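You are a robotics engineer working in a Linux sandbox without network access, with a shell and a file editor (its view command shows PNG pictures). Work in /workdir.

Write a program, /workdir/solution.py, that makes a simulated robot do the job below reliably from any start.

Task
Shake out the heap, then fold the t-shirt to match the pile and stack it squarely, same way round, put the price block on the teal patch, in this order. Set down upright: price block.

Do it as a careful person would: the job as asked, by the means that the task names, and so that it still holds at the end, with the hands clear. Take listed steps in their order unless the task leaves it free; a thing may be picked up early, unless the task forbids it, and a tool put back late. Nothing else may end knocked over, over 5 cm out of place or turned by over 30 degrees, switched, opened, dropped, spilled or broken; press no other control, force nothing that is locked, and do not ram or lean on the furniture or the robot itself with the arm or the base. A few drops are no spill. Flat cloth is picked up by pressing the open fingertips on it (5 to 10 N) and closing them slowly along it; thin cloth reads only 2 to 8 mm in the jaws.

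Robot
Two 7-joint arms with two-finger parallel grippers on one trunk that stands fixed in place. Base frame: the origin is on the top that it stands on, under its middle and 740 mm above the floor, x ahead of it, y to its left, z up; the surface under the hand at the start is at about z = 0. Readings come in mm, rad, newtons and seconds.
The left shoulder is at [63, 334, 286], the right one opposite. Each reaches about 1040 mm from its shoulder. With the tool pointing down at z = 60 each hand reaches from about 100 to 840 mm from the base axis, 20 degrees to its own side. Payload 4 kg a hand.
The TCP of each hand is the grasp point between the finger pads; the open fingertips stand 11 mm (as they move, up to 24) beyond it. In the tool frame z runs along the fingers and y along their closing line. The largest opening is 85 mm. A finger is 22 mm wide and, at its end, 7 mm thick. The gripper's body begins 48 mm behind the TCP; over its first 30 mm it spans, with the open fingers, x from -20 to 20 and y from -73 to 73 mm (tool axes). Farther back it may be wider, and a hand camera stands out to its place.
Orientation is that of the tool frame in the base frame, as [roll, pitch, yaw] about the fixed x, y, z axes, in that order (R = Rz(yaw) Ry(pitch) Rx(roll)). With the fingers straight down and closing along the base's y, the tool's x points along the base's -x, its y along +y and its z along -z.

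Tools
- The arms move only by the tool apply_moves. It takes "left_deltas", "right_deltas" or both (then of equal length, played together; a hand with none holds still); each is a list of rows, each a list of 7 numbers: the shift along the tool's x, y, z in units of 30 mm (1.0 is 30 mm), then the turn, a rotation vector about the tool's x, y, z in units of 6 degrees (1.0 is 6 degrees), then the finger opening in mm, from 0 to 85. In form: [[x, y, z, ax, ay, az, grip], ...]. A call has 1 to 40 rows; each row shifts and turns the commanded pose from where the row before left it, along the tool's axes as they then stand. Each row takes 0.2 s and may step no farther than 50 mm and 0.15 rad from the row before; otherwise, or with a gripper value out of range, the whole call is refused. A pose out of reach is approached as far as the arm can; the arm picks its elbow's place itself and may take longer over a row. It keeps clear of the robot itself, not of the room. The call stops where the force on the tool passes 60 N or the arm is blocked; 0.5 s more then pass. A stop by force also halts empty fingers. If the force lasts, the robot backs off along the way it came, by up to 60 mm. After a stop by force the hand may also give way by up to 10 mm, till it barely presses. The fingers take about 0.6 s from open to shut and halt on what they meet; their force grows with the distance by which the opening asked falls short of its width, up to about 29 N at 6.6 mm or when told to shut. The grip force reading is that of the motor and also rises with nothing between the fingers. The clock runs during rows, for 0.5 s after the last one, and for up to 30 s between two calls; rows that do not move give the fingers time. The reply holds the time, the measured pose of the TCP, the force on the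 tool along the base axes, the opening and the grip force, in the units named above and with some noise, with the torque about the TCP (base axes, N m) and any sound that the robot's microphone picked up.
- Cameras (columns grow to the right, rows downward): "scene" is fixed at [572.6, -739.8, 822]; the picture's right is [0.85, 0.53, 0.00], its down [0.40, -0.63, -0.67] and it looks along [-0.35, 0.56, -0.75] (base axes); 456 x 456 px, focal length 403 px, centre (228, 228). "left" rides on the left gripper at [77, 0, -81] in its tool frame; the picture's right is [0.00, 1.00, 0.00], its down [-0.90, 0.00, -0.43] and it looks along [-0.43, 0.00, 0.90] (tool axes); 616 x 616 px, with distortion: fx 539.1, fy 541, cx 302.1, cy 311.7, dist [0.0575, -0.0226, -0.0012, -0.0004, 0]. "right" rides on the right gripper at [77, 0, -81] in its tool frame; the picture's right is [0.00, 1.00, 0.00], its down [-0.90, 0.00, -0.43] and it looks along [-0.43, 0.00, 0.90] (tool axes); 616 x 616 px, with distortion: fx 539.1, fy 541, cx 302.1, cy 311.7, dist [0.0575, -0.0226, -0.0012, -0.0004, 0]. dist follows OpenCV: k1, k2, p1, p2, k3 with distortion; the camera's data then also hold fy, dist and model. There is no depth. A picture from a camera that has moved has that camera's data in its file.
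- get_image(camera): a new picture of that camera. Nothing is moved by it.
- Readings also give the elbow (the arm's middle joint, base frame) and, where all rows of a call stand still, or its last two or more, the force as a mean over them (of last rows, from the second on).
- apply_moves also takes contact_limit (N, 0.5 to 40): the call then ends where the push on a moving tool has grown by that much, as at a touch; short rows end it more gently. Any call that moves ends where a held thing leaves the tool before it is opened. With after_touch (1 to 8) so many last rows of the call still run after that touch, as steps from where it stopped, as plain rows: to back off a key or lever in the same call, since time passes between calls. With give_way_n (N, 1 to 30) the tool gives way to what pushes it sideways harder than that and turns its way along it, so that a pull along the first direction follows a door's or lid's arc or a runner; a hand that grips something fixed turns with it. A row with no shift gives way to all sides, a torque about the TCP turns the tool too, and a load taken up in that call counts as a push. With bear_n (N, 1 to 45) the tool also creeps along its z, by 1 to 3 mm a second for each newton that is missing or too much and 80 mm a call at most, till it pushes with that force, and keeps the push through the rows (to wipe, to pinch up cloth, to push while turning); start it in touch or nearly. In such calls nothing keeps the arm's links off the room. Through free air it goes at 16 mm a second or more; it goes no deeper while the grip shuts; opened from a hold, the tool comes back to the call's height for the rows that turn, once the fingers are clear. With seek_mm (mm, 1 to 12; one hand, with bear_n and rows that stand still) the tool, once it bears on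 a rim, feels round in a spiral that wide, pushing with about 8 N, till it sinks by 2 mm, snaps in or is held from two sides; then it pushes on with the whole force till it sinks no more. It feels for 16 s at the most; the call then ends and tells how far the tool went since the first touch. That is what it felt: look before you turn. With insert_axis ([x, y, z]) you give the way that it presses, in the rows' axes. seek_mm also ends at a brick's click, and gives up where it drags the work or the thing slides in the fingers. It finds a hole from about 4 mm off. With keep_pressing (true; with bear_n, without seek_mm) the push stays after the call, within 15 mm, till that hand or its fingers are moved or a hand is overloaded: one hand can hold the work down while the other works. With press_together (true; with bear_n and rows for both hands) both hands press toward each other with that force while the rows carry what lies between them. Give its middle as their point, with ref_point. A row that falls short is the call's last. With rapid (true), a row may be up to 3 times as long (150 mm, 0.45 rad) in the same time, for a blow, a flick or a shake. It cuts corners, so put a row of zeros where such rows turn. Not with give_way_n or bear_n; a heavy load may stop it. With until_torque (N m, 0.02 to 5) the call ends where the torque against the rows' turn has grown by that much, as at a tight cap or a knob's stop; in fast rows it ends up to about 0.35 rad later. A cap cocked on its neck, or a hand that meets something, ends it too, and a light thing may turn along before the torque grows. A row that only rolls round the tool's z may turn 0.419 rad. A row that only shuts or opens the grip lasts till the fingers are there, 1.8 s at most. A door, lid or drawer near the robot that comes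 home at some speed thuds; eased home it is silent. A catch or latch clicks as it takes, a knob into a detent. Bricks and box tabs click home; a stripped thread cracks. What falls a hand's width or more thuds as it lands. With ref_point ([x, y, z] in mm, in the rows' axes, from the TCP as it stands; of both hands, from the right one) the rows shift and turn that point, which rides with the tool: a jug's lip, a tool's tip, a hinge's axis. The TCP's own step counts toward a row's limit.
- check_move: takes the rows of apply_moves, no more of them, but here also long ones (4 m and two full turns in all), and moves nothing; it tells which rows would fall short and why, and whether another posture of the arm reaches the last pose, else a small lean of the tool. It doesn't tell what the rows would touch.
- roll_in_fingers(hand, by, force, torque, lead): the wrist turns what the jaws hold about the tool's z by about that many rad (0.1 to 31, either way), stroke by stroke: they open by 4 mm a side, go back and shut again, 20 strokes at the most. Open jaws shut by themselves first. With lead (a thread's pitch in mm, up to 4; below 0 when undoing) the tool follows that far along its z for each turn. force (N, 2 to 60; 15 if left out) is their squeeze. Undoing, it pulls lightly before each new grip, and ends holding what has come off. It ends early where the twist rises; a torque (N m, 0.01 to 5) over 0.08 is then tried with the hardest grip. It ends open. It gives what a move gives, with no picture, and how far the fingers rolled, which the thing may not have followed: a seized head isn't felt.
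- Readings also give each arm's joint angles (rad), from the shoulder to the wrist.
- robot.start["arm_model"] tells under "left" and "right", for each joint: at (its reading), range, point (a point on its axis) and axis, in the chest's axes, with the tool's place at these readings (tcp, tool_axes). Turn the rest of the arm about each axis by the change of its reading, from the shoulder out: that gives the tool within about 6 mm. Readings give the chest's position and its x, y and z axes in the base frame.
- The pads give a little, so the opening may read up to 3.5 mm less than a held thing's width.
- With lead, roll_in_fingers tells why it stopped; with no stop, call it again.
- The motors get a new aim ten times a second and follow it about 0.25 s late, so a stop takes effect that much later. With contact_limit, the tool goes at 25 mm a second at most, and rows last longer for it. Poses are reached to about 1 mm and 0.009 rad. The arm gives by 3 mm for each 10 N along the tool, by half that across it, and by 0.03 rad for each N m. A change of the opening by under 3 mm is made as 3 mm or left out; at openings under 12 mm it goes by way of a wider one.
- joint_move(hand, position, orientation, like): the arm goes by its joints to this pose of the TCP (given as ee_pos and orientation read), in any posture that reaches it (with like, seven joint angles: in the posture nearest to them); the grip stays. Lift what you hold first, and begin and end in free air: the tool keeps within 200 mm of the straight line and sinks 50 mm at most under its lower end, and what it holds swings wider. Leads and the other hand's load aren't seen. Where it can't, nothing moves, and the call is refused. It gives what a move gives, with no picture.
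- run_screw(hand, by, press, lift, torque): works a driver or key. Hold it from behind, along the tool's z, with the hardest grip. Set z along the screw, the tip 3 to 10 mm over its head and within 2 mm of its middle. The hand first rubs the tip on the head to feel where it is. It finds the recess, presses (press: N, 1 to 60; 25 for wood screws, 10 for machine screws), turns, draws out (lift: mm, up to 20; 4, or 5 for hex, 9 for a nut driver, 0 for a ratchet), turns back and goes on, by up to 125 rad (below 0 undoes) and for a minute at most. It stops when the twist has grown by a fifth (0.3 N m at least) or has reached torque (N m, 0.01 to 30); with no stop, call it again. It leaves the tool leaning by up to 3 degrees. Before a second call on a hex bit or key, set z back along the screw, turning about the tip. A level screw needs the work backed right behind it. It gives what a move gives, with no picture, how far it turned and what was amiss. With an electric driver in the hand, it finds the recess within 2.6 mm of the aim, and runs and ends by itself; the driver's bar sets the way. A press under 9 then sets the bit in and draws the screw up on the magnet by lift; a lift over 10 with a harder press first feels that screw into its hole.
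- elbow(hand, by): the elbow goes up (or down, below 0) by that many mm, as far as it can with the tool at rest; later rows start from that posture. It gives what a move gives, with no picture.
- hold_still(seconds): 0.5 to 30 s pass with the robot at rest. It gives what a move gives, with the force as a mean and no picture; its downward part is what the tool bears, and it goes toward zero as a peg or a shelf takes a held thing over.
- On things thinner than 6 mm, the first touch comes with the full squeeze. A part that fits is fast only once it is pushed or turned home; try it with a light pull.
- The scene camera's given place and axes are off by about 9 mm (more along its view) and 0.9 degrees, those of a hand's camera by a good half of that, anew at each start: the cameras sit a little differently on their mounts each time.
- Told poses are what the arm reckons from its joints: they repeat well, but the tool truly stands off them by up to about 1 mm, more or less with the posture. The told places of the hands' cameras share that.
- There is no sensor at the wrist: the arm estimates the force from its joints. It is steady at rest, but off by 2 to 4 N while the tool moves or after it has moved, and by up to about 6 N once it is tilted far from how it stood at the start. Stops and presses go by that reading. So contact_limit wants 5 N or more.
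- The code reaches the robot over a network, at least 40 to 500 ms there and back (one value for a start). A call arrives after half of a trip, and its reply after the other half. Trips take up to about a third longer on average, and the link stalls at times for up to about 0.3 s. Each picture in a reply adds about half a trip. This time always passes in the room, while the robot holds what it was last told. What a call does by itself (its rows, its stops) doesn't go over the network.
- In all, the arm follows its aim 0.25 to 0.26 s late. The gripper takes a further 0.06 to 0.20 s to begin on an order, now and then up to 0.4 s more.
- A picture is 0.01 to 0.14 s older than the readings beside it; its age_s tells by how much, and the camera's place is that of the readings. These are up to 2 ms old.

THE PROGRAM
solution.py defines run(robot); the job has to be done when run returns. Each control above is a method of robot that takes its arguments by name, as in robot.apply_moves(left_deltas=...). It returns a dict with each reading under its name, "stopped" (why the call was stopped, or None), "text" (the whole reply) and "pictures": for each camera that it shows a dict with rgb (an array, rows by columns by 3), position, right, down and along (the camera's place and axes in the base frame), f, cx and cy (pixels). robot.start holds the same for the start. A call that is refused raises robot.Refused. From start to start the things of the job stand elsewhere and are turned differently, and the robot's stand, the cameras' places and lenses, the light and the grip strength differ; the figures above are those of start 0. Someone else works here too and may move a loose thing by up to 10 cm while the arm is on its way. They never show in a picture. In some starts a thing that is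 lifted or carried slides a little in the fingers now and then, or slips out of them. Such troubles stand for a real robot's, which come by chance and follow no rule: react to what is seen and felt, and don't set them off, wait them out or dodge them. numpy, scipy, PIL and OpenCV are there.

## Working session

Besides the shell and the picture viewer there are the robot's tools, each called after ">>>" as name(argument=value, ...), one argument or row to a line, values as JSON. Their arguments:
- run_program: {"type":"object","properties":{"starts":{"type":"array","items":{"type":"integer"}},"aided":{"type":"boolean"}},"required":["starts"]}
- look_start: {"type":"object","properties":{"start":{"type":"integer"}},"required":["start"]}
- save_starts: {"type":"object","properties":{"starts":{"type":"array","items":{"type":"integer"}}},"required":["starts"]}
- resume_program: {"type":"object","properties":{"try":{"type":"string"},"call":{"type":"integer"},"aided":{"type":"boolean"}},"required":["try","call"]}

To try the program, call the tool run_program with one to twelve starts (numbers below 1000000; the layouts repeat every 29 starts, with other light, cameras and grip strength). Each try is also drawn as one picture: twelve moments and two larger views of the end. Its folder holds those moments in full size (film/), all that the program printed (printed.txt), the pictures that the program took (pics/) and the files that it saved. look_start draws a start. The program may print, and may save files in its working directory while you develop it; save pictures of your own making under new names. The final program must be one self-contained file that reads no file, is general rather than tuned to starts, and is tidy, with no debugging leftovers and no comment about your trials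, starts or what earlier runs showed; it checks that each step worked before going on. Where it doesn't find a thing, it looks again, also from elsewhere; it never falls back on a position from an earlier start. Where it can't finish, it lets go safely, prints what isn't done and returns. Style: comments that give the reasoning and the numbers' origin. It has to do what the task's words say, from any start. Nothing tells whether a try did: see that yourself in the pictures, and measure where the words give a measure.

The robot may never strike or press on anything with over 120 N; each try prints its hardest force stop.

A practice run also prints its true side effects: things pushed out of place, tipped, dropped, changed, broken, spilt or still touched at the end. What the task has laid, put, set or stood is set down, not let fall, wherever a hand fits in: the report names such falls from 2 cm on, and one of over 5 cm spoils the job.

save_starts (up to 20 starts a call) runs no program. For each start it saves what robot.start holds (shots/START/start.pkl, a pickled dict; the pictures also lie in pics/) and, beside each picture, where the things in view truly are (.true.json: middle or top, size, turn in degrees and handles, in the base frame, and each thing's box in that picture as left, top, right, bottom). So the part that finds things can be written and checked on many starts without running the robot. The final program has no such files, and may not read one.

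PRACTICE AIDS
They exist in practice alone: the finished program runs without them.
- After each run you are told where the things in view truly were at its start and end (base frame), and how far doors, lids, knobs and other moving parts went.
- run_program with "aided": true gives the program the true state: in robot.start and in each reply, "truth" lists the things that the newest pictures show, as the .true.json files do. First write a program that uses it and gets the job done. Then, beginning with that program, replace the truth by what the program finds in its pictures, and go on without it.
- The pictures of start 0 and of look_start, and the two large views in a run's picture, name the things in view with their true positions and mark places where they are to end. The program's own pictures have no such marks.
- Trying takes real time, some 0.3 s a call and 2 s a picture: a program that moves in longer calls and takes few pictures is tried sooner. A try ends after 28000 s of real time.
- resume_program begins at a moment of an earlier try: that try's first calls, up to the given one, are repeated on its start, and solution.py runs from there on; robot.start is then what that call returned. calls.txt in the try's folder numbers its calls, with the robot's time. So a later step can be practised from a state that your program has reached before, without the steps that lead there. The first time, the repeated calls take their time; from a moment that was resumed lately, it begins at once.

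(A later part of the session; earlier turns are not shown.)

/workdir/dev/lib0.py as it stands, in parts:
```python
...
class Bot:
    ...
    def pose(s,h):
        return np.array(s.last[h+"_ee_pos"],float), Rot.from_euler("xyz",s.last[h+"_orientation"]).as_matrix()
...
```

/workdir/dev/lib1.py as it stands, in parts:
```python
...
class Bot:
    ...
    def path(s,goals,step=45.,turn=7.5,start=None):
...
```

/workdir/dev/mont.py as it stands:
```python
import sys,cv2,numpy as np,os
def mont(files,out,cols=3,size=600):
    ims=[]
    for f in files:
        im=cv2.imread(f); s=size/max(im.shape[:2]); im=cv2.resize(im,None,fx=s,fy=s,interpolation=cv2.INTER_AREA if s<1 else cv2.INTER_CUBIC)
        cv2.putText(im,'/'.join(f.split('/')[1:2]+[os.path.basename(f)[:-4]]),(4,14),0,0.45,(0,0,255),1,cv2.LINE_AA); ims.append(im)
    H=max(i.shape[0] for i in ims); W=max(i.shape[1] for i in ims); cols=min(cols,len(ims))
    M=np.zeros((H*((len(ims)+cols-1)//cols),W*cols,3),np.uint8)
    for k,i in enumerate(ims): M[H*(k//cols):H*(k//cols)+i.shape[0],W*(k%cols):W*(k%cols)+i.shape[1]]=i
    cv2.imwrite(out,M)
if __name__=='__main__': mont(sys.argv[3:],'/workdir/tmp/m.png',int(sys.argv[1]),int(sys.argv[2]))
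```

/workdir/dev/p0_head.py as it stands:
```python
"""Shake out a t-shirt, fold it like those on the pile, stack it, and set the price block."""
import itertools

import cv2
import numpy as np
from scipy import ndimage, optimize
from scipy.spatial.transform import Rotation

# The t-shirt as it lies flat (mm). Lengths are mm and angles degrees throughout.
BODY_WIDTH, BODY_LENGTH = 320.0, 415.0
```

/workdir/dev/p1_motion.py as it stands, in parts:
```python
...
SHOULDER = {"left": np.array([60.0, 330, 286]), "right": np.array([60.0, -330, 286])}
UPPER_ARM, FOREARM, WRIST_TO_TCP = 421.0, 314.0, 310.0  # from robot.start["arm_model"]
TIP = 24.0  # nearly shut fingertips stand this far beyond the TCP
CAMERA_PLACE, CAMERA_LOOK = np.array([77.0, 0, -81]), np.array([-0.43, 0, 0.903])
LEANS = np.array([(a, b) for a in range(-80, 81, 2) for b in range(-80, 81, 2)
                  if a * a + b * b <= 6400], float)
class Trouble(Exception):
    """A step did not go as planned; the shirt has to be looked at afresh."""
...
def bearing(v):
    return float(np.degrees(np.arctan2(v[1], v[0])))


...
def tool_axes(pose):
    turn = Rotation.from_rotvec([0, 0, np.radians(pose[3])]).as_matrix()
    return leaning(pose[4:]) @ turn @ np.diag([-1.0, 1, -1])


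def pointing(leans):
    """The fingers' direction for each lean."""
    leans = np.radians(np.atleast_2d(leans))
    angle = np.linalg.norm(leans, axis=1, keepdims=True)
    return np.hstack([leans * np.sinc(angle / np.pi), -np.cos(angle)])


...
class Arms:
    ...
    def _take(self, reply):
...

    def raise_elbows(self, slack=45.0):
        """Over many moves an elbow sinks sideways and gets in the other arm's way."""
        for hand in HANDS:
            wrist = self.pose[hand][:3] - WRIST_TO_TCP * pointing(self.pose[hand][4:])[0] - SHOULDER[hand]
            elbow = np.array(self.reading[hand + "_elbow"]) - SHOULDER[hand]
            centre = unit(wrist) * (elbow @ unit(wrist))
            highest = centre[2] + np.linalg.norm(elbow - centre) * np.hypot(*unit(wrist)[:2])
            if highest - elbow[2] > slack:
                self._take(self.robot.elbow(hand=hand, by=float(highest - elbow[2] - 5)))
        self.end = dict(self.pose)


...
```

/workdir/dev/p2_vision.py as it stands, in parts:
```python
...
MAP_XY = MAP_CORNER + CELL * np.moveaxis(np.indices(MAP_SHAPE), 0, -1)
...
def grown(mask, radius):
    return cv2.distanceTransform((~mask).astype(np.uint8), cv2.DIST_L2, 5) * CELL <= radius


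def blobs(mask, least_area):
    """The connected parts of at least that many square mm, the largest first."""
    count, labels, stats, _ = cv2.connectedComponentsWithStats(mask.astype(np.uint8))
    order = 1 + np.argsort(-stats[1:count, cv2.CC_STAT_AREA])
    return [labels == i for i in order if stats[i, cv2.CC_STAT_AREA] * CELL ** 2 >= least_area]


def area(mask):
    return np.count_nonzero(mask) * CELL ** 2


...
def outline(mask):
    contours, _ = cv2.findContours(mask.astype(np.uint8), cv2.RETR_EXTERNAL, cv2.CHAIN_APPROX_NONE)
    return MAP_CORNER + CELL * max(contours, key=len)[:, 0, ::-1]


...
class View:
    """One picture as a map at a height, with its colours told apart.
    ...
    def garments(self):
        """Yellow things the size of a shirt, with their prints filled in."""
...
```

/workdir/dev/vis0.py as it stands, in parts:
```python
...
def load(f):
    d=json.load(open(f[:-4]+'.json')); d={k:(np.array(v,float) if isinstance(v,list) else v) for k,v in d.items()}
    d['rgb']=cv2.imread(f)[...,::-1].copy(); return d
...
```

>>> run_program(
  starts=[1,2,10,12,14,21,22,24,26,27],
  aided=true,
)

```text
start 1: the program ran to its end; ended at 15 s after 7 calls; force stops 0; side effects: none; picture: runs/008_start1/film.png
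truly, at the start (base frame, mm): rumpled yellow t-shirt middle [114.0, -630.0, 28.0], its own corners (two of the hem, then the upper outer ends) [[171.0, -662.0, 2.0], [163.0, -571.0, 2.0], [140.0, -537.0, 1.0], [137.0, -721.0, 1.0]], the middle of its top edge [21.0, -588.0, 2.0], 20% lying open; price block middle [456.0, 133.0, 17.0], turned 85.0 degrees; teal patch top [390.0, -90.0, 6.0], turned 88.0 degrees; folded yellow t-shirt middle [240.0, -24.0, 37.0], turned 89.0 degrees; shirt board middle [268.0, -27.0, 3.0], turned 88.0 degrees; folded yellow t-shirt middle [233.0, -24.0, 16.0], turned 88.0 degrees
truly, at the end (base frame, mm): rumpled yellow t-shirt middle [114.0, -630.0, 28.0], its own corners (two of the hem, then the upper outer ends) [[171.0, -662.0, 2.0], [163.0, -571.0, 2.0], [140.0, -537.0, 1.0], [137.0, -721.0, 1.0]], the middle of its top edge [21.0, -588.0, 2.0], 20% lying open; price block middle [456.0, 133.0, 17.0], turned 85.0 degrees; teal patch top [390.0, -90.0, 6.0], turned 88.0 degrees; folded yellow t-shirt middle [240.0, -24.0, 37.0], turned 89.0 degrees; shirt board middle [268.0, -27.0, 3.0], turned 88.0 degrees; folded yellow t-shirt middle [233.0, -24.0, 16.0], turned 88.0 degrees

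start 2: the program ran to its end; ended at 13 s after 7 calls; force stops 0; side effects: none; picture: runs/008_start2/film.png
truly, at the start (base frame, mm): rumpled yellow t-shirt middle [233.0, -649.0, 28.0], its own corners (two of the hem, then the upper outer ends) [[298.0, -661.0, 2.0], [261.0, -577.0, 2.0], [228.0, -553.0, 1.0], [285.0, -727.0, 1.0]], the middle of its top edge [132.0, -639.0, 2.0], 20% lying open; price block middle [545.0, 137.0, 17.0], turned 86.0 degrees; teal patch top [490.0, -97.0, 6.0], turned 87.0 degrees; folded yellow t-shirt middle [342.0, -28.0, 37.0], turned 88.0 degrees; folded yellow t-shirt middle [335.0, -27.0, 16.0], turned 87.0 degrees; shirt board middle [370.0, -31.0, 3.0], turned 87.0 degrees
truly, at the end (base frame, mm): rumpled yellow t-shirt middle [233.0, -649.0, 28.0], its own corners (two of the hem, then the upper outer ends) [[298.0, -661.0, 2.0], [261.0, -577.0, 2.0], [228.0, -553.0, 1.0], [285.0, -727.0, 1.0]], the middle of its top edge [132.0, -639.0, 2.0], 20% lying open; price block middle [545.0, 137.0, 17.0], turned 86.0 degrees; teal patch top [490.0, -97.0, 6.0], turned 87.0 degrees; folded yellow t-shirt middle [342.0, -28.0, 37.0], turned 88.0 degrees; shirt board middle [370.0, -31.0, 3.0], turned 87.0 degrees; folded yellow t-shirt middle [335.0, -27.0, 16.0], turned 87.0 degrees

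start 10: the program crashed; ended at 3 s after 1 calls; force stops 0; side effects: none; picture: runs/008_start10/film.png
truly, at the start (base frame, mm): rumpled yellow t-shirt middle [524.0, -376.0, 28.0], its own corners (two of the hem, then the upper outer ends) [[564.0, -324.0, 2.0], [472.0, -319.0, 2.0], [436.0, -338.0, 1.0], [617.0, -365.0, 1.0]], the middle of its top edge [469.0, -462.0, 2.0], 20% lying open; price block middle [254.0, 406.0, 17.0], turned 134.0 degrees; teal patch top [323.0, 235.0, 6.0], turned 140.0 degrees; folded yellow t-shirt middle [178.0, 158.0, 37.0], turned 141.0 degrees; shirt board middle [198.0, 179.0, 3.0], turned 140.0 degrees; folded yellow t-shirt middle [176.0, 148.0, 16.0], turned 140.0 degrees
truly, at the end (base frame, mm): rumpled yellow t-shirt middle [524.0, -376.0, 28.0], its own corners (two of the hem, then the upper outer ends) [[564.0, -324.0, 2.0], [472.0, -319.0, 2.0], [436.0, -338.0, 1.0], [617.0, -365.0, 1.0]], the middle of its top edge [469.0, -462.0, 2.0], 20% lying open; price block middle [254.0, 406.0, 17.0], turned 134.0 degrees; teal patch top [323.0, 235.0, 6.0], turned 140.0 degrees; pad of kraft card middle [336.0, -612.0, 9.0], turned 142.0 degrees; folded yellow t-shirt middle [178.0, 158.0, 37.0], turned 141.0 degrees
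Traceback (most recent call last):
  File "solution.py", line 442, in run
    arms.to({'left':view_pose('left',(350,80),620,130),'right':view_pose('right',(330,-520),620,150)},85).play()
    ~~~~~~~~~~~~~~~~~~~~~~~~~~~~~~~~~~~~~~~~~~~~~~~~~~~~~~~~~~~~~~~~~~~~~~~~~~~~~~~~~~~~~~~~~~~~~~~~~~~~~~~~~~^^
  File "solution.py", line 164, in play
    raise Trouble(f"the {hand} hand fell short")
<run_path>.Trouble: the right hand fell short

start 12: the program ran to its end; ended at 10 s after 7 calls; force stops 0; side effects: none; picture: runs/008_start12/film.png
truly, at the start (base frame, mm): rumpled yellow t-shirt middle [244.0, -718.0, 28.0], its own corners (two of the hem, then the upper outer ends) [[304.0, -744.0, 2.0], [287.0, -654.0, 2.0], [261.0, -623.0, 1.0], [277.0, -806.0, 1.0]], the middle of its top edge [148.0, -685.0, 2.0], 20% lying open; price block middle [568.0, 10.0, 17.0], turned 90.0 degrees; teal patch top [485.0, -139.0, 6.0], turned 83.0 degrees; folded yellow t-shirt middle [343.0, -59.0, 37.0], turned 83.0 degrees; folded yellow t-shirt middle [336.0, -53.0, 16.0], turned 82.0 degrees; shirt board middle [371.0, -64.0, 3.0], turned 83.0 degrees
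truly, at the end (base frame, mm): rumpled yellow t-shirt middle [244.0, -718.0, 28.0], its own corners (two of the hem, then the upper outer ends) [[304.0, -744.0, 2.0], [287.0, -654.0, 2.0], [261.0, -623.0, 1.0], [277.0, -806.0, 1.0]], the middle of its top edge [148.0, -685.0, 2.0], 20% lying open; price block middle [568.0, 10.0, 17.0], turned 90.0 degrees; teal patch top [485.0, -139.0, 6.0], turned 83.0 degrees; folded yellow t-shirt middle [343.0, -59.0, 37.0], turned 83.0 degrees; shirt board middle [371.0, -64.0, 3.0], turned 83.0 degrees; folded yellow t-shirt middle [336.0, -53.0, 16.0], turned 82.0 degrees

start 14: the program ran to its end; ended at 14 s after 7 calls; force stops 0; side effects: none; picture: runs/008_start14/film.png
truly, at the start (base frame, mm): rumpled yellow t-shirt middle [163.0, -613.0, 28.0], its own corners (two of the hem, then the upper outer ends) [[219.0, -647.0, 2.0], [215.0, -555.0, 2.0], [193.0, -521.0, 1.0], [183.0, -704.0, 1.0]], the middle of its top edge [73.0, -566.0, 2.0], 20% lying open; price block middle [442.0, 141.0, 17.0], turned 94.0 degrees; teal patch top [398.0, -99.0, 6.0], turned 89.0 degrees; folded yellow t-shirt middle [248.0, -34.0, 37.0], turned 89.0 degrees; shirt board middle [277.0, -36.0, 3.0], turned 89.0 degrees; folded yellow t-shirt middle [241.0, -33.0, 16.0], turned 88.0 degrees
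truly, at the end (base frame, mm): rumpled yellow t-shirt middle [163.0, -613.0, 28.0], its own corners (two of the hem, then the upper outer ends) [[219.0, -647.0, 2.0], [215.0, -555.0, 2.0], [193.0, -521.0, 1.0], [183.0, -704.0, 1.0]], the middle of its top edge [73.0, -566.0, 2.0], 20% lying open; price block middle [442.0, 141.0, 17.0], turned 94.0 degrees; teal patch top [398.0, -99.0, 6.0], turned 89.0 degrees; folded yellow t-shirt middle [248.0, -34.0, 37.0], turned 89.0 degrees; shirt board middle [277.0, -36.0, 3.0], turned 89.0 degrees; folded yellow t-shirt middle [241.0, -33.0, 16.0], turned 88.0 degrees

start 21: the program ran to its end; ended at 16 s after 7 calls; force stops 0; side effects: none; picture: runs/008_start21/film.png
truly, at the start (base frame, mm): rumpled yellow t-shirt middle [99.0, -596.0, 28.0], its own corners (two of the hem, then the upper outer ends) [[164.0, -601.0, 2.0], [118.0, -521.0, 2.0], [83.0, -501.0, 1.0], [158.0, -668.0, 1.0]], the middle of its top edge [-3.0, -596.0, 2.0], 21% lying open; price block middle [467.0, 125.0, 17.0], turned 93.0 degrees; teal patch top [396.0, -4.0, 6.0], turned 88.0 degrees; folded yellow t-shirt middle [247.0, 64.0, 37.0], turned 88.0 degrees; shirt board middle [276.0, 61.0, 3.0], turned 88.0 degrees; folded yellow t-shirt middle [241.0, 65.0, 16.0], turned 87.0 degrees
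truly, at the end (base frame, mm): rumpled yellow t-shirt middle [99.0, -596.0, 28.0], its own corners (two of the hem, then the upper outer ends) [[164.0, -601.0, 2.0], [118.0, -521.0, 2.0], [83.0, -501.0, 1.0], [158.0, -668.0, 1.0]], the middle of its top edge [-3.0, -596.0, 2.0], 21% lying open; price block middle [467.0, 125.0, 17.0], turned 93.0 degrees; teal patch top [396.0, -4.0, 6.0], turned 88.0 degrees; folded yellow t-shirt middle [247.0, 64.0, 37.0], turned 88.0 degrees; shirt board middle [276.0, 61.0, 3.0], turned 88.0 degrees; folded yellow t-shirt middle [241.0, 65.0, 16.0], turned 87.0 degrees

start 22: the program ran to its end; ended at 11 s after 7 calls; force stops 0; side effects: none; picture: runs/008_start22/film.png
truly, at the start (base frame, mm): rumpled yellow t-shirt middle [327.0, -541.0, 28.0], its own corners (two of the hem, then the upper outer ends) [[392.0, -536.0, 2.0], [336.0, -464.0, 2.0], [298.0, -448.0, 1.0], [396.0, -603.0, 1.0]], the middle of its top edge [226.0, -555.0, 2.0], 20% lying open; price block middle [564.0, 239.0, 17.0], turned 95.0 degrees; teal patch top [492.0, 76.0, 6.0], turned 92.0 degrees; folded yellow t-shirt middle [338.0, 132.0, 37.0], turned 93.0 degrees; shirt board middle [367.0, 132.0, 3.0], turned 92.0 degrees; folded yellow t-shirt middle [329.0, 130.0, 16.0], turned 92.0 degrees
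truly, at the end (base frame, mm): rumpled yellow t-shirt middle [327.0, -541.0, 28.0], its own corners (two of the hem, then the upper outer ends) [[392.0, -536.0, 2.0], [336.0, -464.0, 2.0], [298.0, -448.0, 1.0], [396.0, -603.0, 1.0]], the middle of its top edge [226.0, -555.0, 2.0], 20% lying open; price block middle [564.0, 239.0, 17.0], turned 95.0 degrees; teal patch top [492.0, 76.0, 6.0], turned 92.0 degrees; folded yellow t-shirt middle [338.0, 132.0, 37.0], turned 93.0 degrees; shirt board middle [367.0, 132.0, 3.0], turned 92.0 degrees; folded yellow t-shirt middle [329.0, 130.0, 16.0], turned 92.0 degrees

start 24: the program crashed; ended at 7 s after 1 calls; force stops 0; side effects: none; picture: runs/008_start24/film.png
truly, at the start (base frame, mm): rumpled yellow t-shirt middle [247.0, -422.0, 28.0], its own corners (two of the hem, then the upper outer ends) [[312.0, -432.0, 2.0], [273.0, -349.0, 2.0], [239.0, -326.0, 1.0], [301.0, -498.0, 1.0]], the middle of its top edge [146.0, -414.0, 2.0], 20% lying open; price block middle [562.0, 282.0, 17.0], turned 90.0 degrees; teal patch top [491.0, 175.0, 6.0], turned 86.0 degrees; folded yellow t-shirt middle [344.0, 247.0, 37.0], turned 87.0 degrees; folded yellow t-shirt middle [337.0, 249.0, 16.0], turned 86.0 degrees; shirt board middle [372.0, 243.0, 3.0], turned 86.0 degrees
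truly, at the end (base frame, mm): rumpled yellow t-shirt middle [247.0, -422.0, 28.0], its own corners (two of the hem, then the upper outer ends) [[312.0, -432.0, 2.0], [273.0, -349.0, 2.0], [239.0, -326.0, 1.0], [301.0, -498.0, 1.0]], the middle of its top edge [146.0, -414.0, 2.0], 20% lying open; price block middle [562.0, 282.0, 17.0], turned 90.0 degrees; teal patch top [491.0, 175.0, 6.0], turned 86.0 degrees
Traceback (most recent call last):
  File "solution.py", line 442, in run
    arms.to({'left':view_pose('left',(350,80),620,130),'right':view_pose('right',(330,-520),620,150)},85).play()
    ~~~~~~~~~~~~~~~~~~~~~~~~~~~~~~~~~~~~~~~~~~~~~~~~~~~~~~~~~~~~~~~~~~~~~~~~~~~~~~~~~~~~~~~~~~~~~~~~~~~~~~~~~~^^
  File "solution.py", line 164, in play
    raise Trouble(f"the {hand} hand fell short")
<run_path>.Trouble: the left hand fell short

start 26: the program ran to its end; ended at 15 s after 7 calls; force stops 0; side effects: none; picture: runs/008_start26/film.png
truly, at the start (base frame, mm): rumpled yellow t-shirt middle [238.0, -748.0, 28.0], its own corners (two of the hem, then the upper outer ends) [[303.0, -742.0, 2.0], [245.0, -671.0, 2.0], [207.0, -657.0, 1.0], [308.0, -809.0, 1.0]], the middle of its top edge [137.0, -765.0, 2.0], 21% lying open; price block middle [568.0, 10.0, 17.0], turned 90.0 degrees; teal patch top [501.0, -129.0, 6.0], turned 88.0 degrees; folded yellow t-shirt middle [351.0, -61.0, 37.0], turned 88.0 degrees; folded yellow t-shirt middle [345.0, -61.0, 16.0], turned 87.0 degrees; shirt board middle [380.0, -64.0, 3.0], turned 88.0 degrees
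truly, at the end (base frame, mm): rumpled yellow t-shirt middle [238.0, -748.0, 28.0], its own corners (two of the hem, then the upper outer ends) [[303.0, -742.0, 2.0], [245.0, -671.0, 2.0], [207.0, -657.0, 1.0], [308.0, -809.0, 1.0]], the middle of its top edge [137.0, -765.0, 2.0], 21% lying open; price block middle [568.0, 10.0, 17.0], turned 90.0 degrees; teal patch top [501.0, -129.0, 6.0], turned 88.0 degrees; folded yellow t-shirt middle [351.0, -61.0, 37.0], turned 88.0 degrees; shirt board middle [380.0, -64.0, 3.0], turned 88.0 degrees; folded yellow t-shirt middle [345.0, -61.0, 16.0], turned 87.0 degrees

start 27: the program ran to its end; ended at 10 s after 7 calls; force stops 0; side effects: none; picture: runs/008_start27/film.png
truly, at the start (base frame, mm): rumpled yellow t-shirt middle [142.0, -599.0, 28.0], its own corners (two of the hem, then the upper outer ends) [[202.0, -626.0, 2.0], [186.0, -535.0, 2.0], [161.0, -504.0, 1.0], [173.0, -687.0, 1.0]], the middle of its top edge [47.0, -564.0, 2.0], 20% lying open; price block middle [518.0, 143.0, 17.0], turned 87.0 degrees; teal patch top [438.0, 24.0, 6.0], turned 86.0 degrees; folded yellow t-shirt middle [291.0, 98.0, 37.0], turned 86.0 degrees; shirt board middle [320.0, 94.0, 3.0], turned 86.0 degrees; folded yellow t-shirt middle [285.0, 100.0, 16.0], turned 85.0 degrees
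truly, at the end (base frame, mm): rumpled yellow t-shirt middle [142.0, -599.0, 28.0], its own corners (two of the hem, then the upper outer ends) [[202.0, -626.0, 2.0], [186.0, -535.0, 2.0], [161.0, -504.0, 1.0], [173.0, -687.0, 1.0]], the middle of its top edge [47.0, -564.0, 2.0], 20% lying open; price block middle [518.0, 143.0, 17.0], turned 87.0 degrees; teal patch top [438.0, 24.0, 6.0], turned 86.0 degrees; folded yellow t-shirt middle [291.0, 98.0, 37.0], turned 86.0 degrees; shirt board middle [320.0, 94.0, 3.0], turned 86.0 degrees; folded yellow t-shirt middle [285.0, 100.0, 16.0], turned 85.0 degrees
```

```bash
cd /workdir; for s in 10 24 1 21 26; do echo == $s; cut -c1-330 runs/008_start$s/log.txt; done; python3 dev/mont.py 4 400 $(for s in 1 12 21 22; do ls runs/008_start$s/pics/*.png | tail -4; done)
```

```text
== 10
#1 [   5s t=3.0] call<run 33   L[427, 145, 398, 44, 0, -4] f[-1, 2, 3] w=85.0 e694 R[444, -382, 355, 47, -2, 2] f[0, 1, 1] w=85.0 e512 right hand out of reach, approached as far as the arm can: row 10 (row 10: joint 6, 7 at its end (1 is at the shoulder); short by 12.0 mm and 0.07 rad)
== 24
#1 [  11s t=6.6] call<run 35   L[440, 74, 477, 106, 3, -13] f[0, 0, 0] w=85.3 e692 R[397, -563, 459, 122, 6, 2] f[0, 2, -1] w=85.3 e653 right hand out of reach, approached as far as the arm can: row 28 (row 28: joint 1 at its end (1 is at the shoulder); short by 4.0 mm and 0.017 rad)
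== 1
#1 [  12s t=8.1] call<run 36   L[438, 73, 508, 130, 4, -16] f[0, 0, -1] w=85.3 e692 R[391, -615, 503, 150, 12, 0] f[0, 1, 0] w=85.3 e695
#2 [  14s t=None] call<run get_image {'camera': 'left'} 
       [[171, -662, 2], [163, -571, 2], [140, -537, 1], [137, -721, 1]] neck [21, -588, 2] open 0.2 top 73.0
#3 [  16s t=None] call<run get_image {'camera': 'right'} 
       [[171, -662, 2], [163, -571, 2], [140, -537, 1], [137, -721, 1]] neck [21, -588, 2] open 0.2 top 73.0
#4 [  18s t=11.0] call<run 7   L[220, -89, 386, 130, 16, -4] f[1, -2, 0] w=85.3 e695
#5 [  20s t=None] call<run get_image {'camera': 'left'} 
       [[171, -662, 2], [163, -571, 2], [140, -537, 1], [137, -721, 1]] neck [21, -588, 2] open 0.2 top 73.0
#6 [  24s t=14.5] call<run 8   L[426, 118, 208, 178, 24, 4] f[1, 0, 1] w=85.3 e690
#7 [  26s t=None] call<run get_image {'camera': 'left'} 
       [[171, -662, 2], [163, -571, 2], [140, -537, 1], [137, -721, 1]] neck [21, -588, 2] open 0.2 top 73.0
== 21
#1 [  11s t=8.1] call<run 36   L[437, 74, 508, 130, 4, -16] f[0, 0, -4] w=85.3 e693 R[391, -615, 503, 150, 12, 0] f[1, 1, -1] w=85.3 e695
#2 [  14s t=None] call<run get_image {'camera': 'left'} 
       [[164, -601, 2], [118, -521, 2], [83, -501, 1], [158, -668, 1]] neck [-3, -596, 2] open 0.21 top 73.0
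#3 [  15s t=None] call<run get_image {'camera': 'right'} 
       [[164, -601, 2], [118, -521, 2], [83, -501, 1], [158, -668, 1]] neck [-3, -596, 2] open 0.21 top 73.0
#4 [  18s t=11.2] call<run 4   L[322, -3, 380, 130, 0, -4] f[0, 0, -3] w=85.3 e696
#5 [  20s t=None] call<run get_image {'camera': 'left'} 
       [[164, -601, 2], [118, -521, 2], [83, -501, 1], [158, -668, 1]] neck [-3, -596, 2] open 0.21 top 73.0
#6 [  24s t=15.2] call<run 10   L[437, 124, 208, 178, 24, 0] f[0, -2, 0] w=85.3 e697
#7 [  26s t=None] call<run get_image {'camera': 'left'} 
       [[164, -601, 2], [118, -521, 2], [83, -501, 1], [158, -668, 1]] neck [-3, -596, 2] open 0.21 top 73.0
== 26
#1 [   8s t=7.1] call<run 31   L[437, 74, 508, 130, 4, -16] f[2, 0, 0] w=85.3 e693 R[392, -615, 502, 150, 12, 0] f[0, -1, 2] w=85.3 e693
#2 [  10s t=None] call<run get_image {'camera': 'left'} 
       [[303, -742, 2], [245, -671, 2], [207, -657, 1], [308, -809, 1]] neck [137, -765, 2] open 0.21 top 73.0
#3 [  13s t=None] call<run get_image {'camera': 'right'} 
       [[303, -742, 2], [245, -671, 2], [207, -657, 1], [308, -809, 1]] neck [137, -765, 2] open 0.21 top 73.0
#4 [  15s t=10.6] call<run 5   L[356, -79, 394, 129, 12, -12] f[1, 0, 0] w=85.3 e693
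#5 [  17s t=None] call<run get_image {'camera': 'left'} 
       [[303, -742, 2], [245, -671, 2], [207, -657, 1], [308, -809, 1]] neck [137, -765, 2] open 0.21 top 73.0
#6 [  21s t=14.1] call<run 7   L[536, 8, 208, 178, 24, 0] f[0, 0, 1] w=85.3 e637
#7 [  22s t=None] call<run get_image {'camera': 'left'} 
       [[303, -742, 2], [245, -671, 2], [207, -657, 1], [308, -809, 1]] neck [137, -765, 2] open 0.21 top 73.0
```

View /workdir/tmp/m.png

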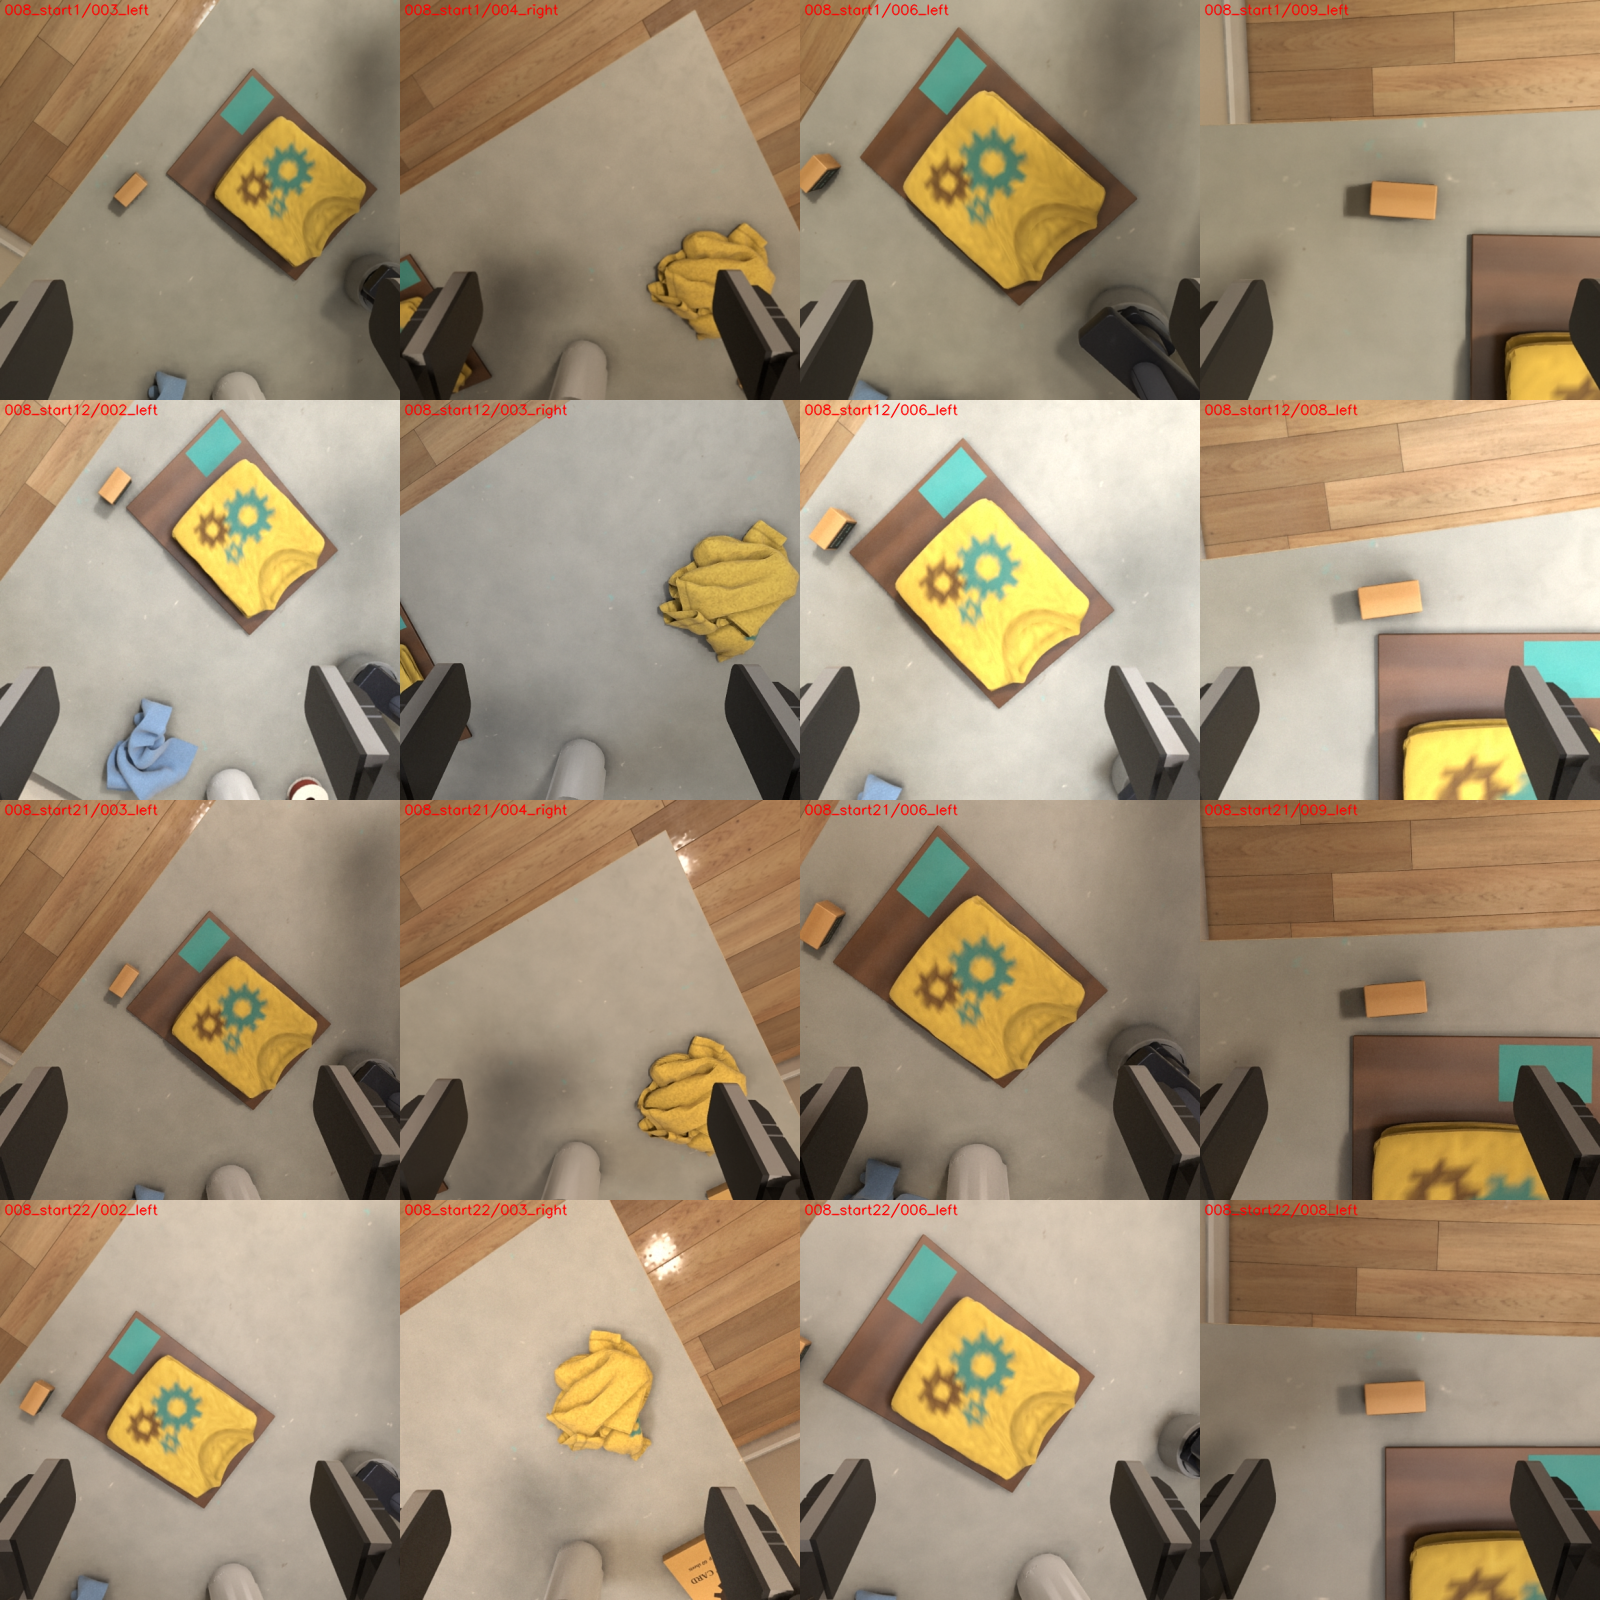

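```bash
cd /workdir && python3 - <<'E'
import pickle,numpy as np
for s in range(40):
    st=pickle.load(open(f'shots/{s}/start.pkl','rb'))
    print(s,np.round(np.degrees(st['left_joint angles'])).astype(int),np.round(np.degrees(st['right_joint angles'])).astype(int),np.round(np.degrees([st['left_orientation'][2],st['right_orientation'][2]])), np.round(st['right_elbow']))
for h in ('left','right'):
    print(np.round(np.degrees(st['arm_model'][h]['range'])).tolist())
print(st['arm_model']['right'])
E
```

```text
0 [ 34  45 -10  41   7  94 139] [  -5    5   30   94   -3   82 -145] [-180. -180.] [ 102. -340.  704.]
1 [ 51  38  10  52  -6  91 137] [  -1    4   25   94   -2   82 -153] [-180. -180.] [  92. -337.  705.]
2 [ 45  34   3  48  -2  98 138] [  12   10   41   98   -7   75 -149] [-180.  180.] [ 134. -322.  700.]
3 [ 47  37   4  42  -3 100 136] [ -22   24   21   81   -9   77 -136] [-180. -180.] [ 219. -401.  669.]
4 [ 36  33 -13  50   7  97 134] [ -17   30   28   78  -14   76 -135] [180. 180.] [ 262. -396.  649.]
5 [ 28  41 -16  52  10  89 140] [ -32   22   12   82   -5   76 -136] [180. 180.] [ 192. -419.  675.]
6 [ 39  30  -1  56   1  95 140] [  34   14   68   90  -13   85 -146] [-180.  180.] [ 155. -277.  692.]
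7 [ 44  30   7  55  -4  95 142] [   1   16   37   93  -10   74 -142] [ 180. -180.] [ 182. -335.  689.]
8 [ 46  36   4  44  -2 100 136] [   1    8   33   94   -4   80 -148] [-180. -180.] [ 120. -335.  702.]
9 [ 45  32   7  53  -4  95 140] [  -5    5   30   95   -3   80 -144] [-180.  180.] [ 102. -340.  704.]
10 [ -3  14 -33  87   7  81 151] [-39  39 -83  90  39  86 135] [-180.  180.] [ 252. -503.  618.]
11 [ 47  35   7  46  -4  99 138] [ -20   23   26   77  -10   82 -134] [180. 180.] [ 216. -394.  672.]
12 [ 46  33   8  50  -4  97 140] [  -7   23   34   83  -13   78 -139] [ 180. -180.] [ 228. -357.  671.]
13 [ 49  37   8  46  -5  97 136] [  16   18   52   87  -14   82 -144] [-180.  180.] [ 191. -300.  685.]
14 [ 46  36   4  45  -2  99 136] [   1   16   37   85   -9   83 -144] [ 180. -180.] [ 176. -334.  690.]
15 [ 28  31 -24  56  12  95 132] [   4   23   42   83  -15   81 -142] [-180. -180.] [ 226. -325.  673.]
16 [ 40  38 -16  43  10 100 130] [  -7    1   15   96    0   83 -158] [180. 180.] [  70. -337.  706.]
17 [ 47  37   4  43  -2 100 136] [  26   16   59   88  -13   84 -147] [ 180. -180.] [ 170. -285.  690.]
18 [ 44  33   3  50  -1  97 138] [  -1   31   40   78  -20   78 -139] [-180.  180.] [ 279. -342.  645.]
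19 [ 46  33   8  50  -5  97 140] [   2   25   40   86  -16   76 -140] [ 180. -180.] [ 239. -331.  667.]
20 [ 44  30   7  55  -3  95 142] [  53   22   93  100  -22   82 -136] [ 180. -180.] [ 167. -207.  674.]
21 [ 31  32 -19  54  10  95 133] [ -13    4   23   92   -2   84 -145] [ 180. -180.] [  93. -343.  705.]
22 [ 41  48   4  35  -3  96 141] [ -17   19   25   85   -8   78 -138] [ 180. -180.] [ 195. -377.  681.]
23 [ 47  36   8  45  -4  99 138] [  23   13   51   95  -11   77 -150] [-180.  180.] [ 156. -298.  694.]
24 [ 20  23 -19  73   7  85 141] [-128  -44  -77  101  -42   91 -124] [180. 180.] [235. -92. 586.]
25 [ 46  36   3  45  -2  99 136] [ -28   22   15   81   -6   78 -136] [-180. -180.] [ 200. -412.  674.]
26 [ 50  37  10  45  -6  98 138] [  21   13   54   92  -11   80 -146] [180. 180.] [ 157. -301.  694.]
27 [ 39  29  -1  56   0  94 140] [ -10   12   30   94   -6   75 -139] [ 180. -180.] [ 152. -352.  696.]
28 [ 29  41 -13  51   8  89 141] [  -8   21   32   90  -11   72 -138] [180. 180.] [ 209. -358.  678.]
29 [ 42  38  -9  56   6  87 130] [  15   13   49  101  -11   71 -143] [180. 180.] [ 159. -311.  694.]
30 [ 32  44 -12  47   8  90 139] [ -12    2   13   97    0   81 -156] [180. 180.] [  72. -338.  706.]
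31 [ 39  44   3  44  -2  92 144] [  48   22   91   94  -22   87 -136] [-180.  180.] [ 178. -216.  673.]
32 [ 37  33 -12  51   6  97 134] [  21   17   57   84  -14   86 -145] [ 180. -180.] [ 182. -291.  687.]
33 [ 33  44 -11  44   8  92 139] [  20   13   47   97  -10   74 -151] [-180.  180.] [ 157. -302.  694.]
34 [ 34  30 -11  56   5  94 137] [  19   19   57   80  -16   89 -143] [-180. -180.] [ 200. -291.  681.]
35 [ 37  51 -16  35  12  95 134] [  13   10   44   92   -7   81 -148] [ 180. -180.] [ 138. -320.  699.]
36 [ 47  37   4  43  -2 100 136] [ -26   23   17   81   -7   76 -137] [ 180. -180.] [ 209. -409.  671.]
37 [ 54  27   4  60  -2  93 129] [  -2    3   23  100   -1   77 -155] [ 180. -180.] [  86. -337.  706.]
38 [ 47  34   8  48  -5  98 139] [   3   19   40   87  -12   78 -143] [-180. -180.] [ 202. -328.  682.]
39 [-22  21 -61  91  18  79 139] [ -7  16 -40  86  10  82 146] [-180. -180.] [ 171. -350.  691.]
[[-175.0, 175.0], [-126.0, 126.0], [-175.0, 175.0], [2.0, 145.0], [-175.0, 175.0], [-117.0, 117.0], [-175.0, 175.0]]
[[-175.0, 175.0], [-126.0, 126.0], [-175.0, 175.0], [2.0, 145.0], [-175.0, 175.0], [-117.0, 117.0], [-175.0, 175.0]]
{'at': [-0.12147, 0.281, -0.70476, 1.4961, 0.18239, 1.43134, 2.55429], 'range': [[-3.05433, 3.05433], [-2.19911, 2.19911], [-3.05433, 3.05433], [0.03491, 2.53073], [-3.05433, 3.05433], [-2.04204, 2.04204], [-3.05433, 3.05433]], 'point': [[60.0, -330.0, -128.3], [59.3, -335.3, 0.0], [116.5, -348.7, 202.2], [171.0, -350.5, 405.4], [339.3, -230.5, 377.6], [426.4, -172.1, 362.9], [426.3, -171.9, 195.5]], 'axis': [[0.0, 0.0, 1.0], [0.1212, 0.9926, 0.0], [-0.2752, 0.0336, -0.9608], [-0.5255, 0.8316, 0.1796], [-0.8233, -0.5503, 0.1389], [-0.5557, 0.8314, -0.0001], [-0.0001, 0.0, 1.0]], 'slides': [False, False, False, False, False, False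, False], 'tcp': [426.4, -171.9, 53.4], 'tool_axes': [[-1.0, -0.0019, -0.0001], [-0.0019, 1.0, 0.0], [0.0001, 0.0, -1.0]]}
```

```bash
cd /workdir && python3 - <<'E'
import re
s=open('dev/p1_motion.py').read()
s=s.replace('''CAMERA_PLACE, CAMERA_LOOK = np.array([77.0, 0, -81]), np.array([-0.43, 0, 0.903])
''','''CAMERA_PLACE = np.array([77.0, 0, -81])
CAMERA_LOOK = np.array([-0.33, 0, 0.944])  # 6 degrees above the picture's middle, clear of the fingers
''')
s=s.replace('''    def raise_elbows(self''','''    def swing(self, hand, pose):
        """Go by the joints, into the plain elbow-up posture that the rows are planned for."""
        side = 1 if hand == "right" else -1
        azimuth = bearing(pose[:3] - WRIST_TO_TCP * pointing(pose[4:])[0] - SHOULDER[hand])
        like = np.radians([side * azimuth, 25, 0, 75, 0, 75, side * (pose[3] - azimuth - 180)])
        angles = Rotation.from_matrix(tool_axes(pose)).as_euler("xyz")
        try:
            self._take(self.robot.joint_move(hand=hand, position=pose[:3].tolist(),
                                             orientation=angles.tolist(), like=like.tolist()))
        except self.robot.Refused as refusal:
            raise Trouble(f"the {hand} arm cannot swing: {refusal}") from None
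        finally:
            self.end = dict(self.pose)

    def raise_elbows(self''')
open('dev/p1_motion.py','w').write(s)
E
cat > /tmp/t1.py <<'E'
import sys,glob,json; sys.path.insert(0,'/workdir/dev')
exec(open('/workdir/dev/p0_head.py').read()+open('/workdir/dev/p1_motion.py').read()+open('/workdir/dev/p2_vision.py').read())
from vis0 import load
for s in [1,2,12,14,21,22,26,27]:
    T=json.load(open(f'/workdir/shots/{s}/pics/000_scene.true.json'))
    P=max([t for t in T if 'folded' in t['name']],key=lambda t:t['centre'][2]); B=[t for t in T if 'block' in t['name']][0]; A=[t for t in T if 'teal' in t['name']][0]
    F=sorted(glob.glob(f'/workdir/runs/008_start{s}/pics/*_left.png'))[1:]
    grey=None; o=[]
    for f in F[:2]:
        v=View(load(f),grey,46); grey=v.grey
        g=v.garments()[0]; (c,wh,a)=cv2.minAreaRect(outline(g).astype(np.float32))
        o.append(f"pile d={np.round(np.array(c)-P['centre'][:2])} wh={np.round(sorted(wh))} da={(a-P['yaw']+45)%90-45:.1f} fill={area(g)/wh[0]/wh[1]:.2f}")
        v=View(load(f),grey,6); t=[b for b in blobs(v.teal&~grown(g,0),2500)]
        if t:
            (c,wh,a)=cv2.minAreaRect(outline(t[0]).astype(np.float32)); o.append(f"patch d={np.round(np.array(c)-A['top'][:2])} {np.round(sorted(wh))} da={(a-A['yaw']+45)%90-45:.1f}")
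    print(s,*o,sep=' | ')
    for f in (F[0],F[2]):
        v=View(load(f),grey,34); m=np.linalg.norm(MAP_XY-B['centre'][:2],axis=-1)<6
        fl=v.seen&(MAP_XY[...,0]>B['centre'][0]+90)
        tb=np.median(v.light[v.table])
        print('     block',np.round([np.median(v.red[m]),np.median(v.yellowness[m]),np.median(v.light[m])-tb],2),'floor',np.round(np.percentile(v.red[fl],[5,50,99]),2),np.round(np.percentile(v.yellowness[fl],[5,50,99]),2))
E
python3 /tmp/t1.py
```

```text
Traceback (most recent call last):
  File "/tmp/t1.py", line 6, in <module>
    P=max([t for t in T if 'folded' in t['name']],key=lambda t:t['centre'][2]); B=[t for t in T if 'block' in t['name']][0]; A=[t for t in T if 'teal' in t['name']][0]
                                       ~^^^^^^^^
TypeError: string indices must be integers, not 'str'
```

```bash
cd /workdir && sed -i "s/true.json'))$/true.json')); T=T['things']/" /tmp/t1.py && python3 /tmp/t1.py
```

```text
1 | pile d=[  1. -10.] wh=[186. 223.] da=-0.1 fill=0.93 | patch d=[ -3. -12.] [50. 80.] da=2.0 | pile d=[-2. -9.] wh=[186. 224.] da=1.0 fill=0.93 | patch d=[ 2. -9.] [51. 82.] da=0.2
     block [0.25 0.36 0.01] floor [0.15 0.2  0.25] [0.17 0.24 0.29]
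     block [ 0.25  0.37 -0.03] floor [0.05 0.2  0.25] [0.03 0.23 0.28]
2 | pile d=[ 1. -2.] wh=[178. 215.] da=-0.3 fill=0.93 | patch d=[-3. -0.] [49. 78.] da=0.5 | pile d=[ 0. -4.] wh=[176. 215.] da=0.8 fill=0.93 | patch d=[-3. -1.] [49. 79.] da=0.3
     block [ 0.26  0.39 -0.05] floor [0.16 0.2  0.25] [0.21 0.24 0.28]
     block [ 0.25  0.37 -0.06] floor [0.05 0.2  0.25] [0.05 0.25 0.3 ]
12 | pile d=[9. 4.] wh=[180. 215.] da=0.8 fill=0.92 | patch d=[4. 3.] [49. 79.] da=-0.1 | pile d=[7. 1.] wh=[177. 214.] da=0.9 fill=0.93 | patch d=[4. 3.] [49. 79.] da=-0.1
     block [0.22 0.32 0.04] floor [0.16 0.18 0.24] [0.19 0.23 0.27]
     block [ 0.21  0.34 -0.05] floor [0.14 0.18 0.24] [0.17 0.23 0.29]
14 | pile d=[9. 8.] wh=[180. 218.] da=1.0 fill=0.93 | patch d=[1. 6.] [49. 79.] da=-0.9 | pile d=[4. 6.] wh=[180. 216.] da=1.0 fill=0.94 | patch d=[1. 6.] [50. 78.] da=1.0
     block [0.25 0.37 0.03] floor [0.13 0.19 0.24] [0.15 0.22 0.27]
     block [ 0.28  0.39 -0.09] floor [0.04 0.18 0.24] [0.02 0.2  0.27]
21 | pile d=[15.  0.] wh=[176. 215.] da=0.8 fill=0.93 | patch d=[7. 1.] [49. 79.] da=-0.3 | pile d=[11. -3.] wh=[178. 213.] da=0.8 fill=0.93 | patch d=[5. 1.] [49. 79.] da=-0.5
     block [0.24 0.34 0.06] floor [0.15 0.2  0.26] [0.18 0.23 0.29]
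     block [0.25 0.36 0.03] floor [0.16 0.2  0.26] [0.18 0.24 0.3 ]
22 | pile d=[ 8. -8.] wh=[175. 213.] da=-0.6 fill=0.93 | patch d=[ 0. -6.] [48. 76.] da=-2.0 | pile d=[ 8. -5.] wh=[173. 212.] da=-0.8 fill=0.92 | patch d=[-1. -4.] [48. 78.] da=0.0
     block [ 0.27  0.41 -0.17] floor [0.17 0.2  0.25] [0.22 0.25 0.29]
     block [0.24 0.32 0.04] floor [0.08 0.21 0.26] [0.08 0.26 0.31]
26 | pile d=[ 8. -4.] wh=[178. 214.] da=2.0 fill=0.93 | patch d=[ 3. -4.] [48. 78.] da=2.0 | pile d=[ 5. -6.] wh=[174. 212.] da=2.0 fill=0.94 | patch d=[ 1. -4.] [48. 78.] da=2.0
     block [0.23 0.32 0.12] floor [0.16 0.19 0.23] [0.19 0.23 0.26]
     block [0.24 0.33 0.03] floor [0.14 0.18 0.24] [0.15 0.22 0.27]
27 | pile d=[10.  1.] wh=[180. 220.] da=0.4 fill=0.92 | patch d=[5. 3.] [50. 80.] da=-0.4 | pile d=[10.  0.] wh=[181. 218.] da=1.1 fill=0.94 | patch d=[6. 3.] [50. 80.] da=-0.4
     block [0.25 0.36 0.04] floor [0.15 0.19 0.24] [0.17 0.21 0.26]
     block [0.26 0.37 0.01] floor [0.15 0.19 0.25] [0.16 0.22 0.27]
```

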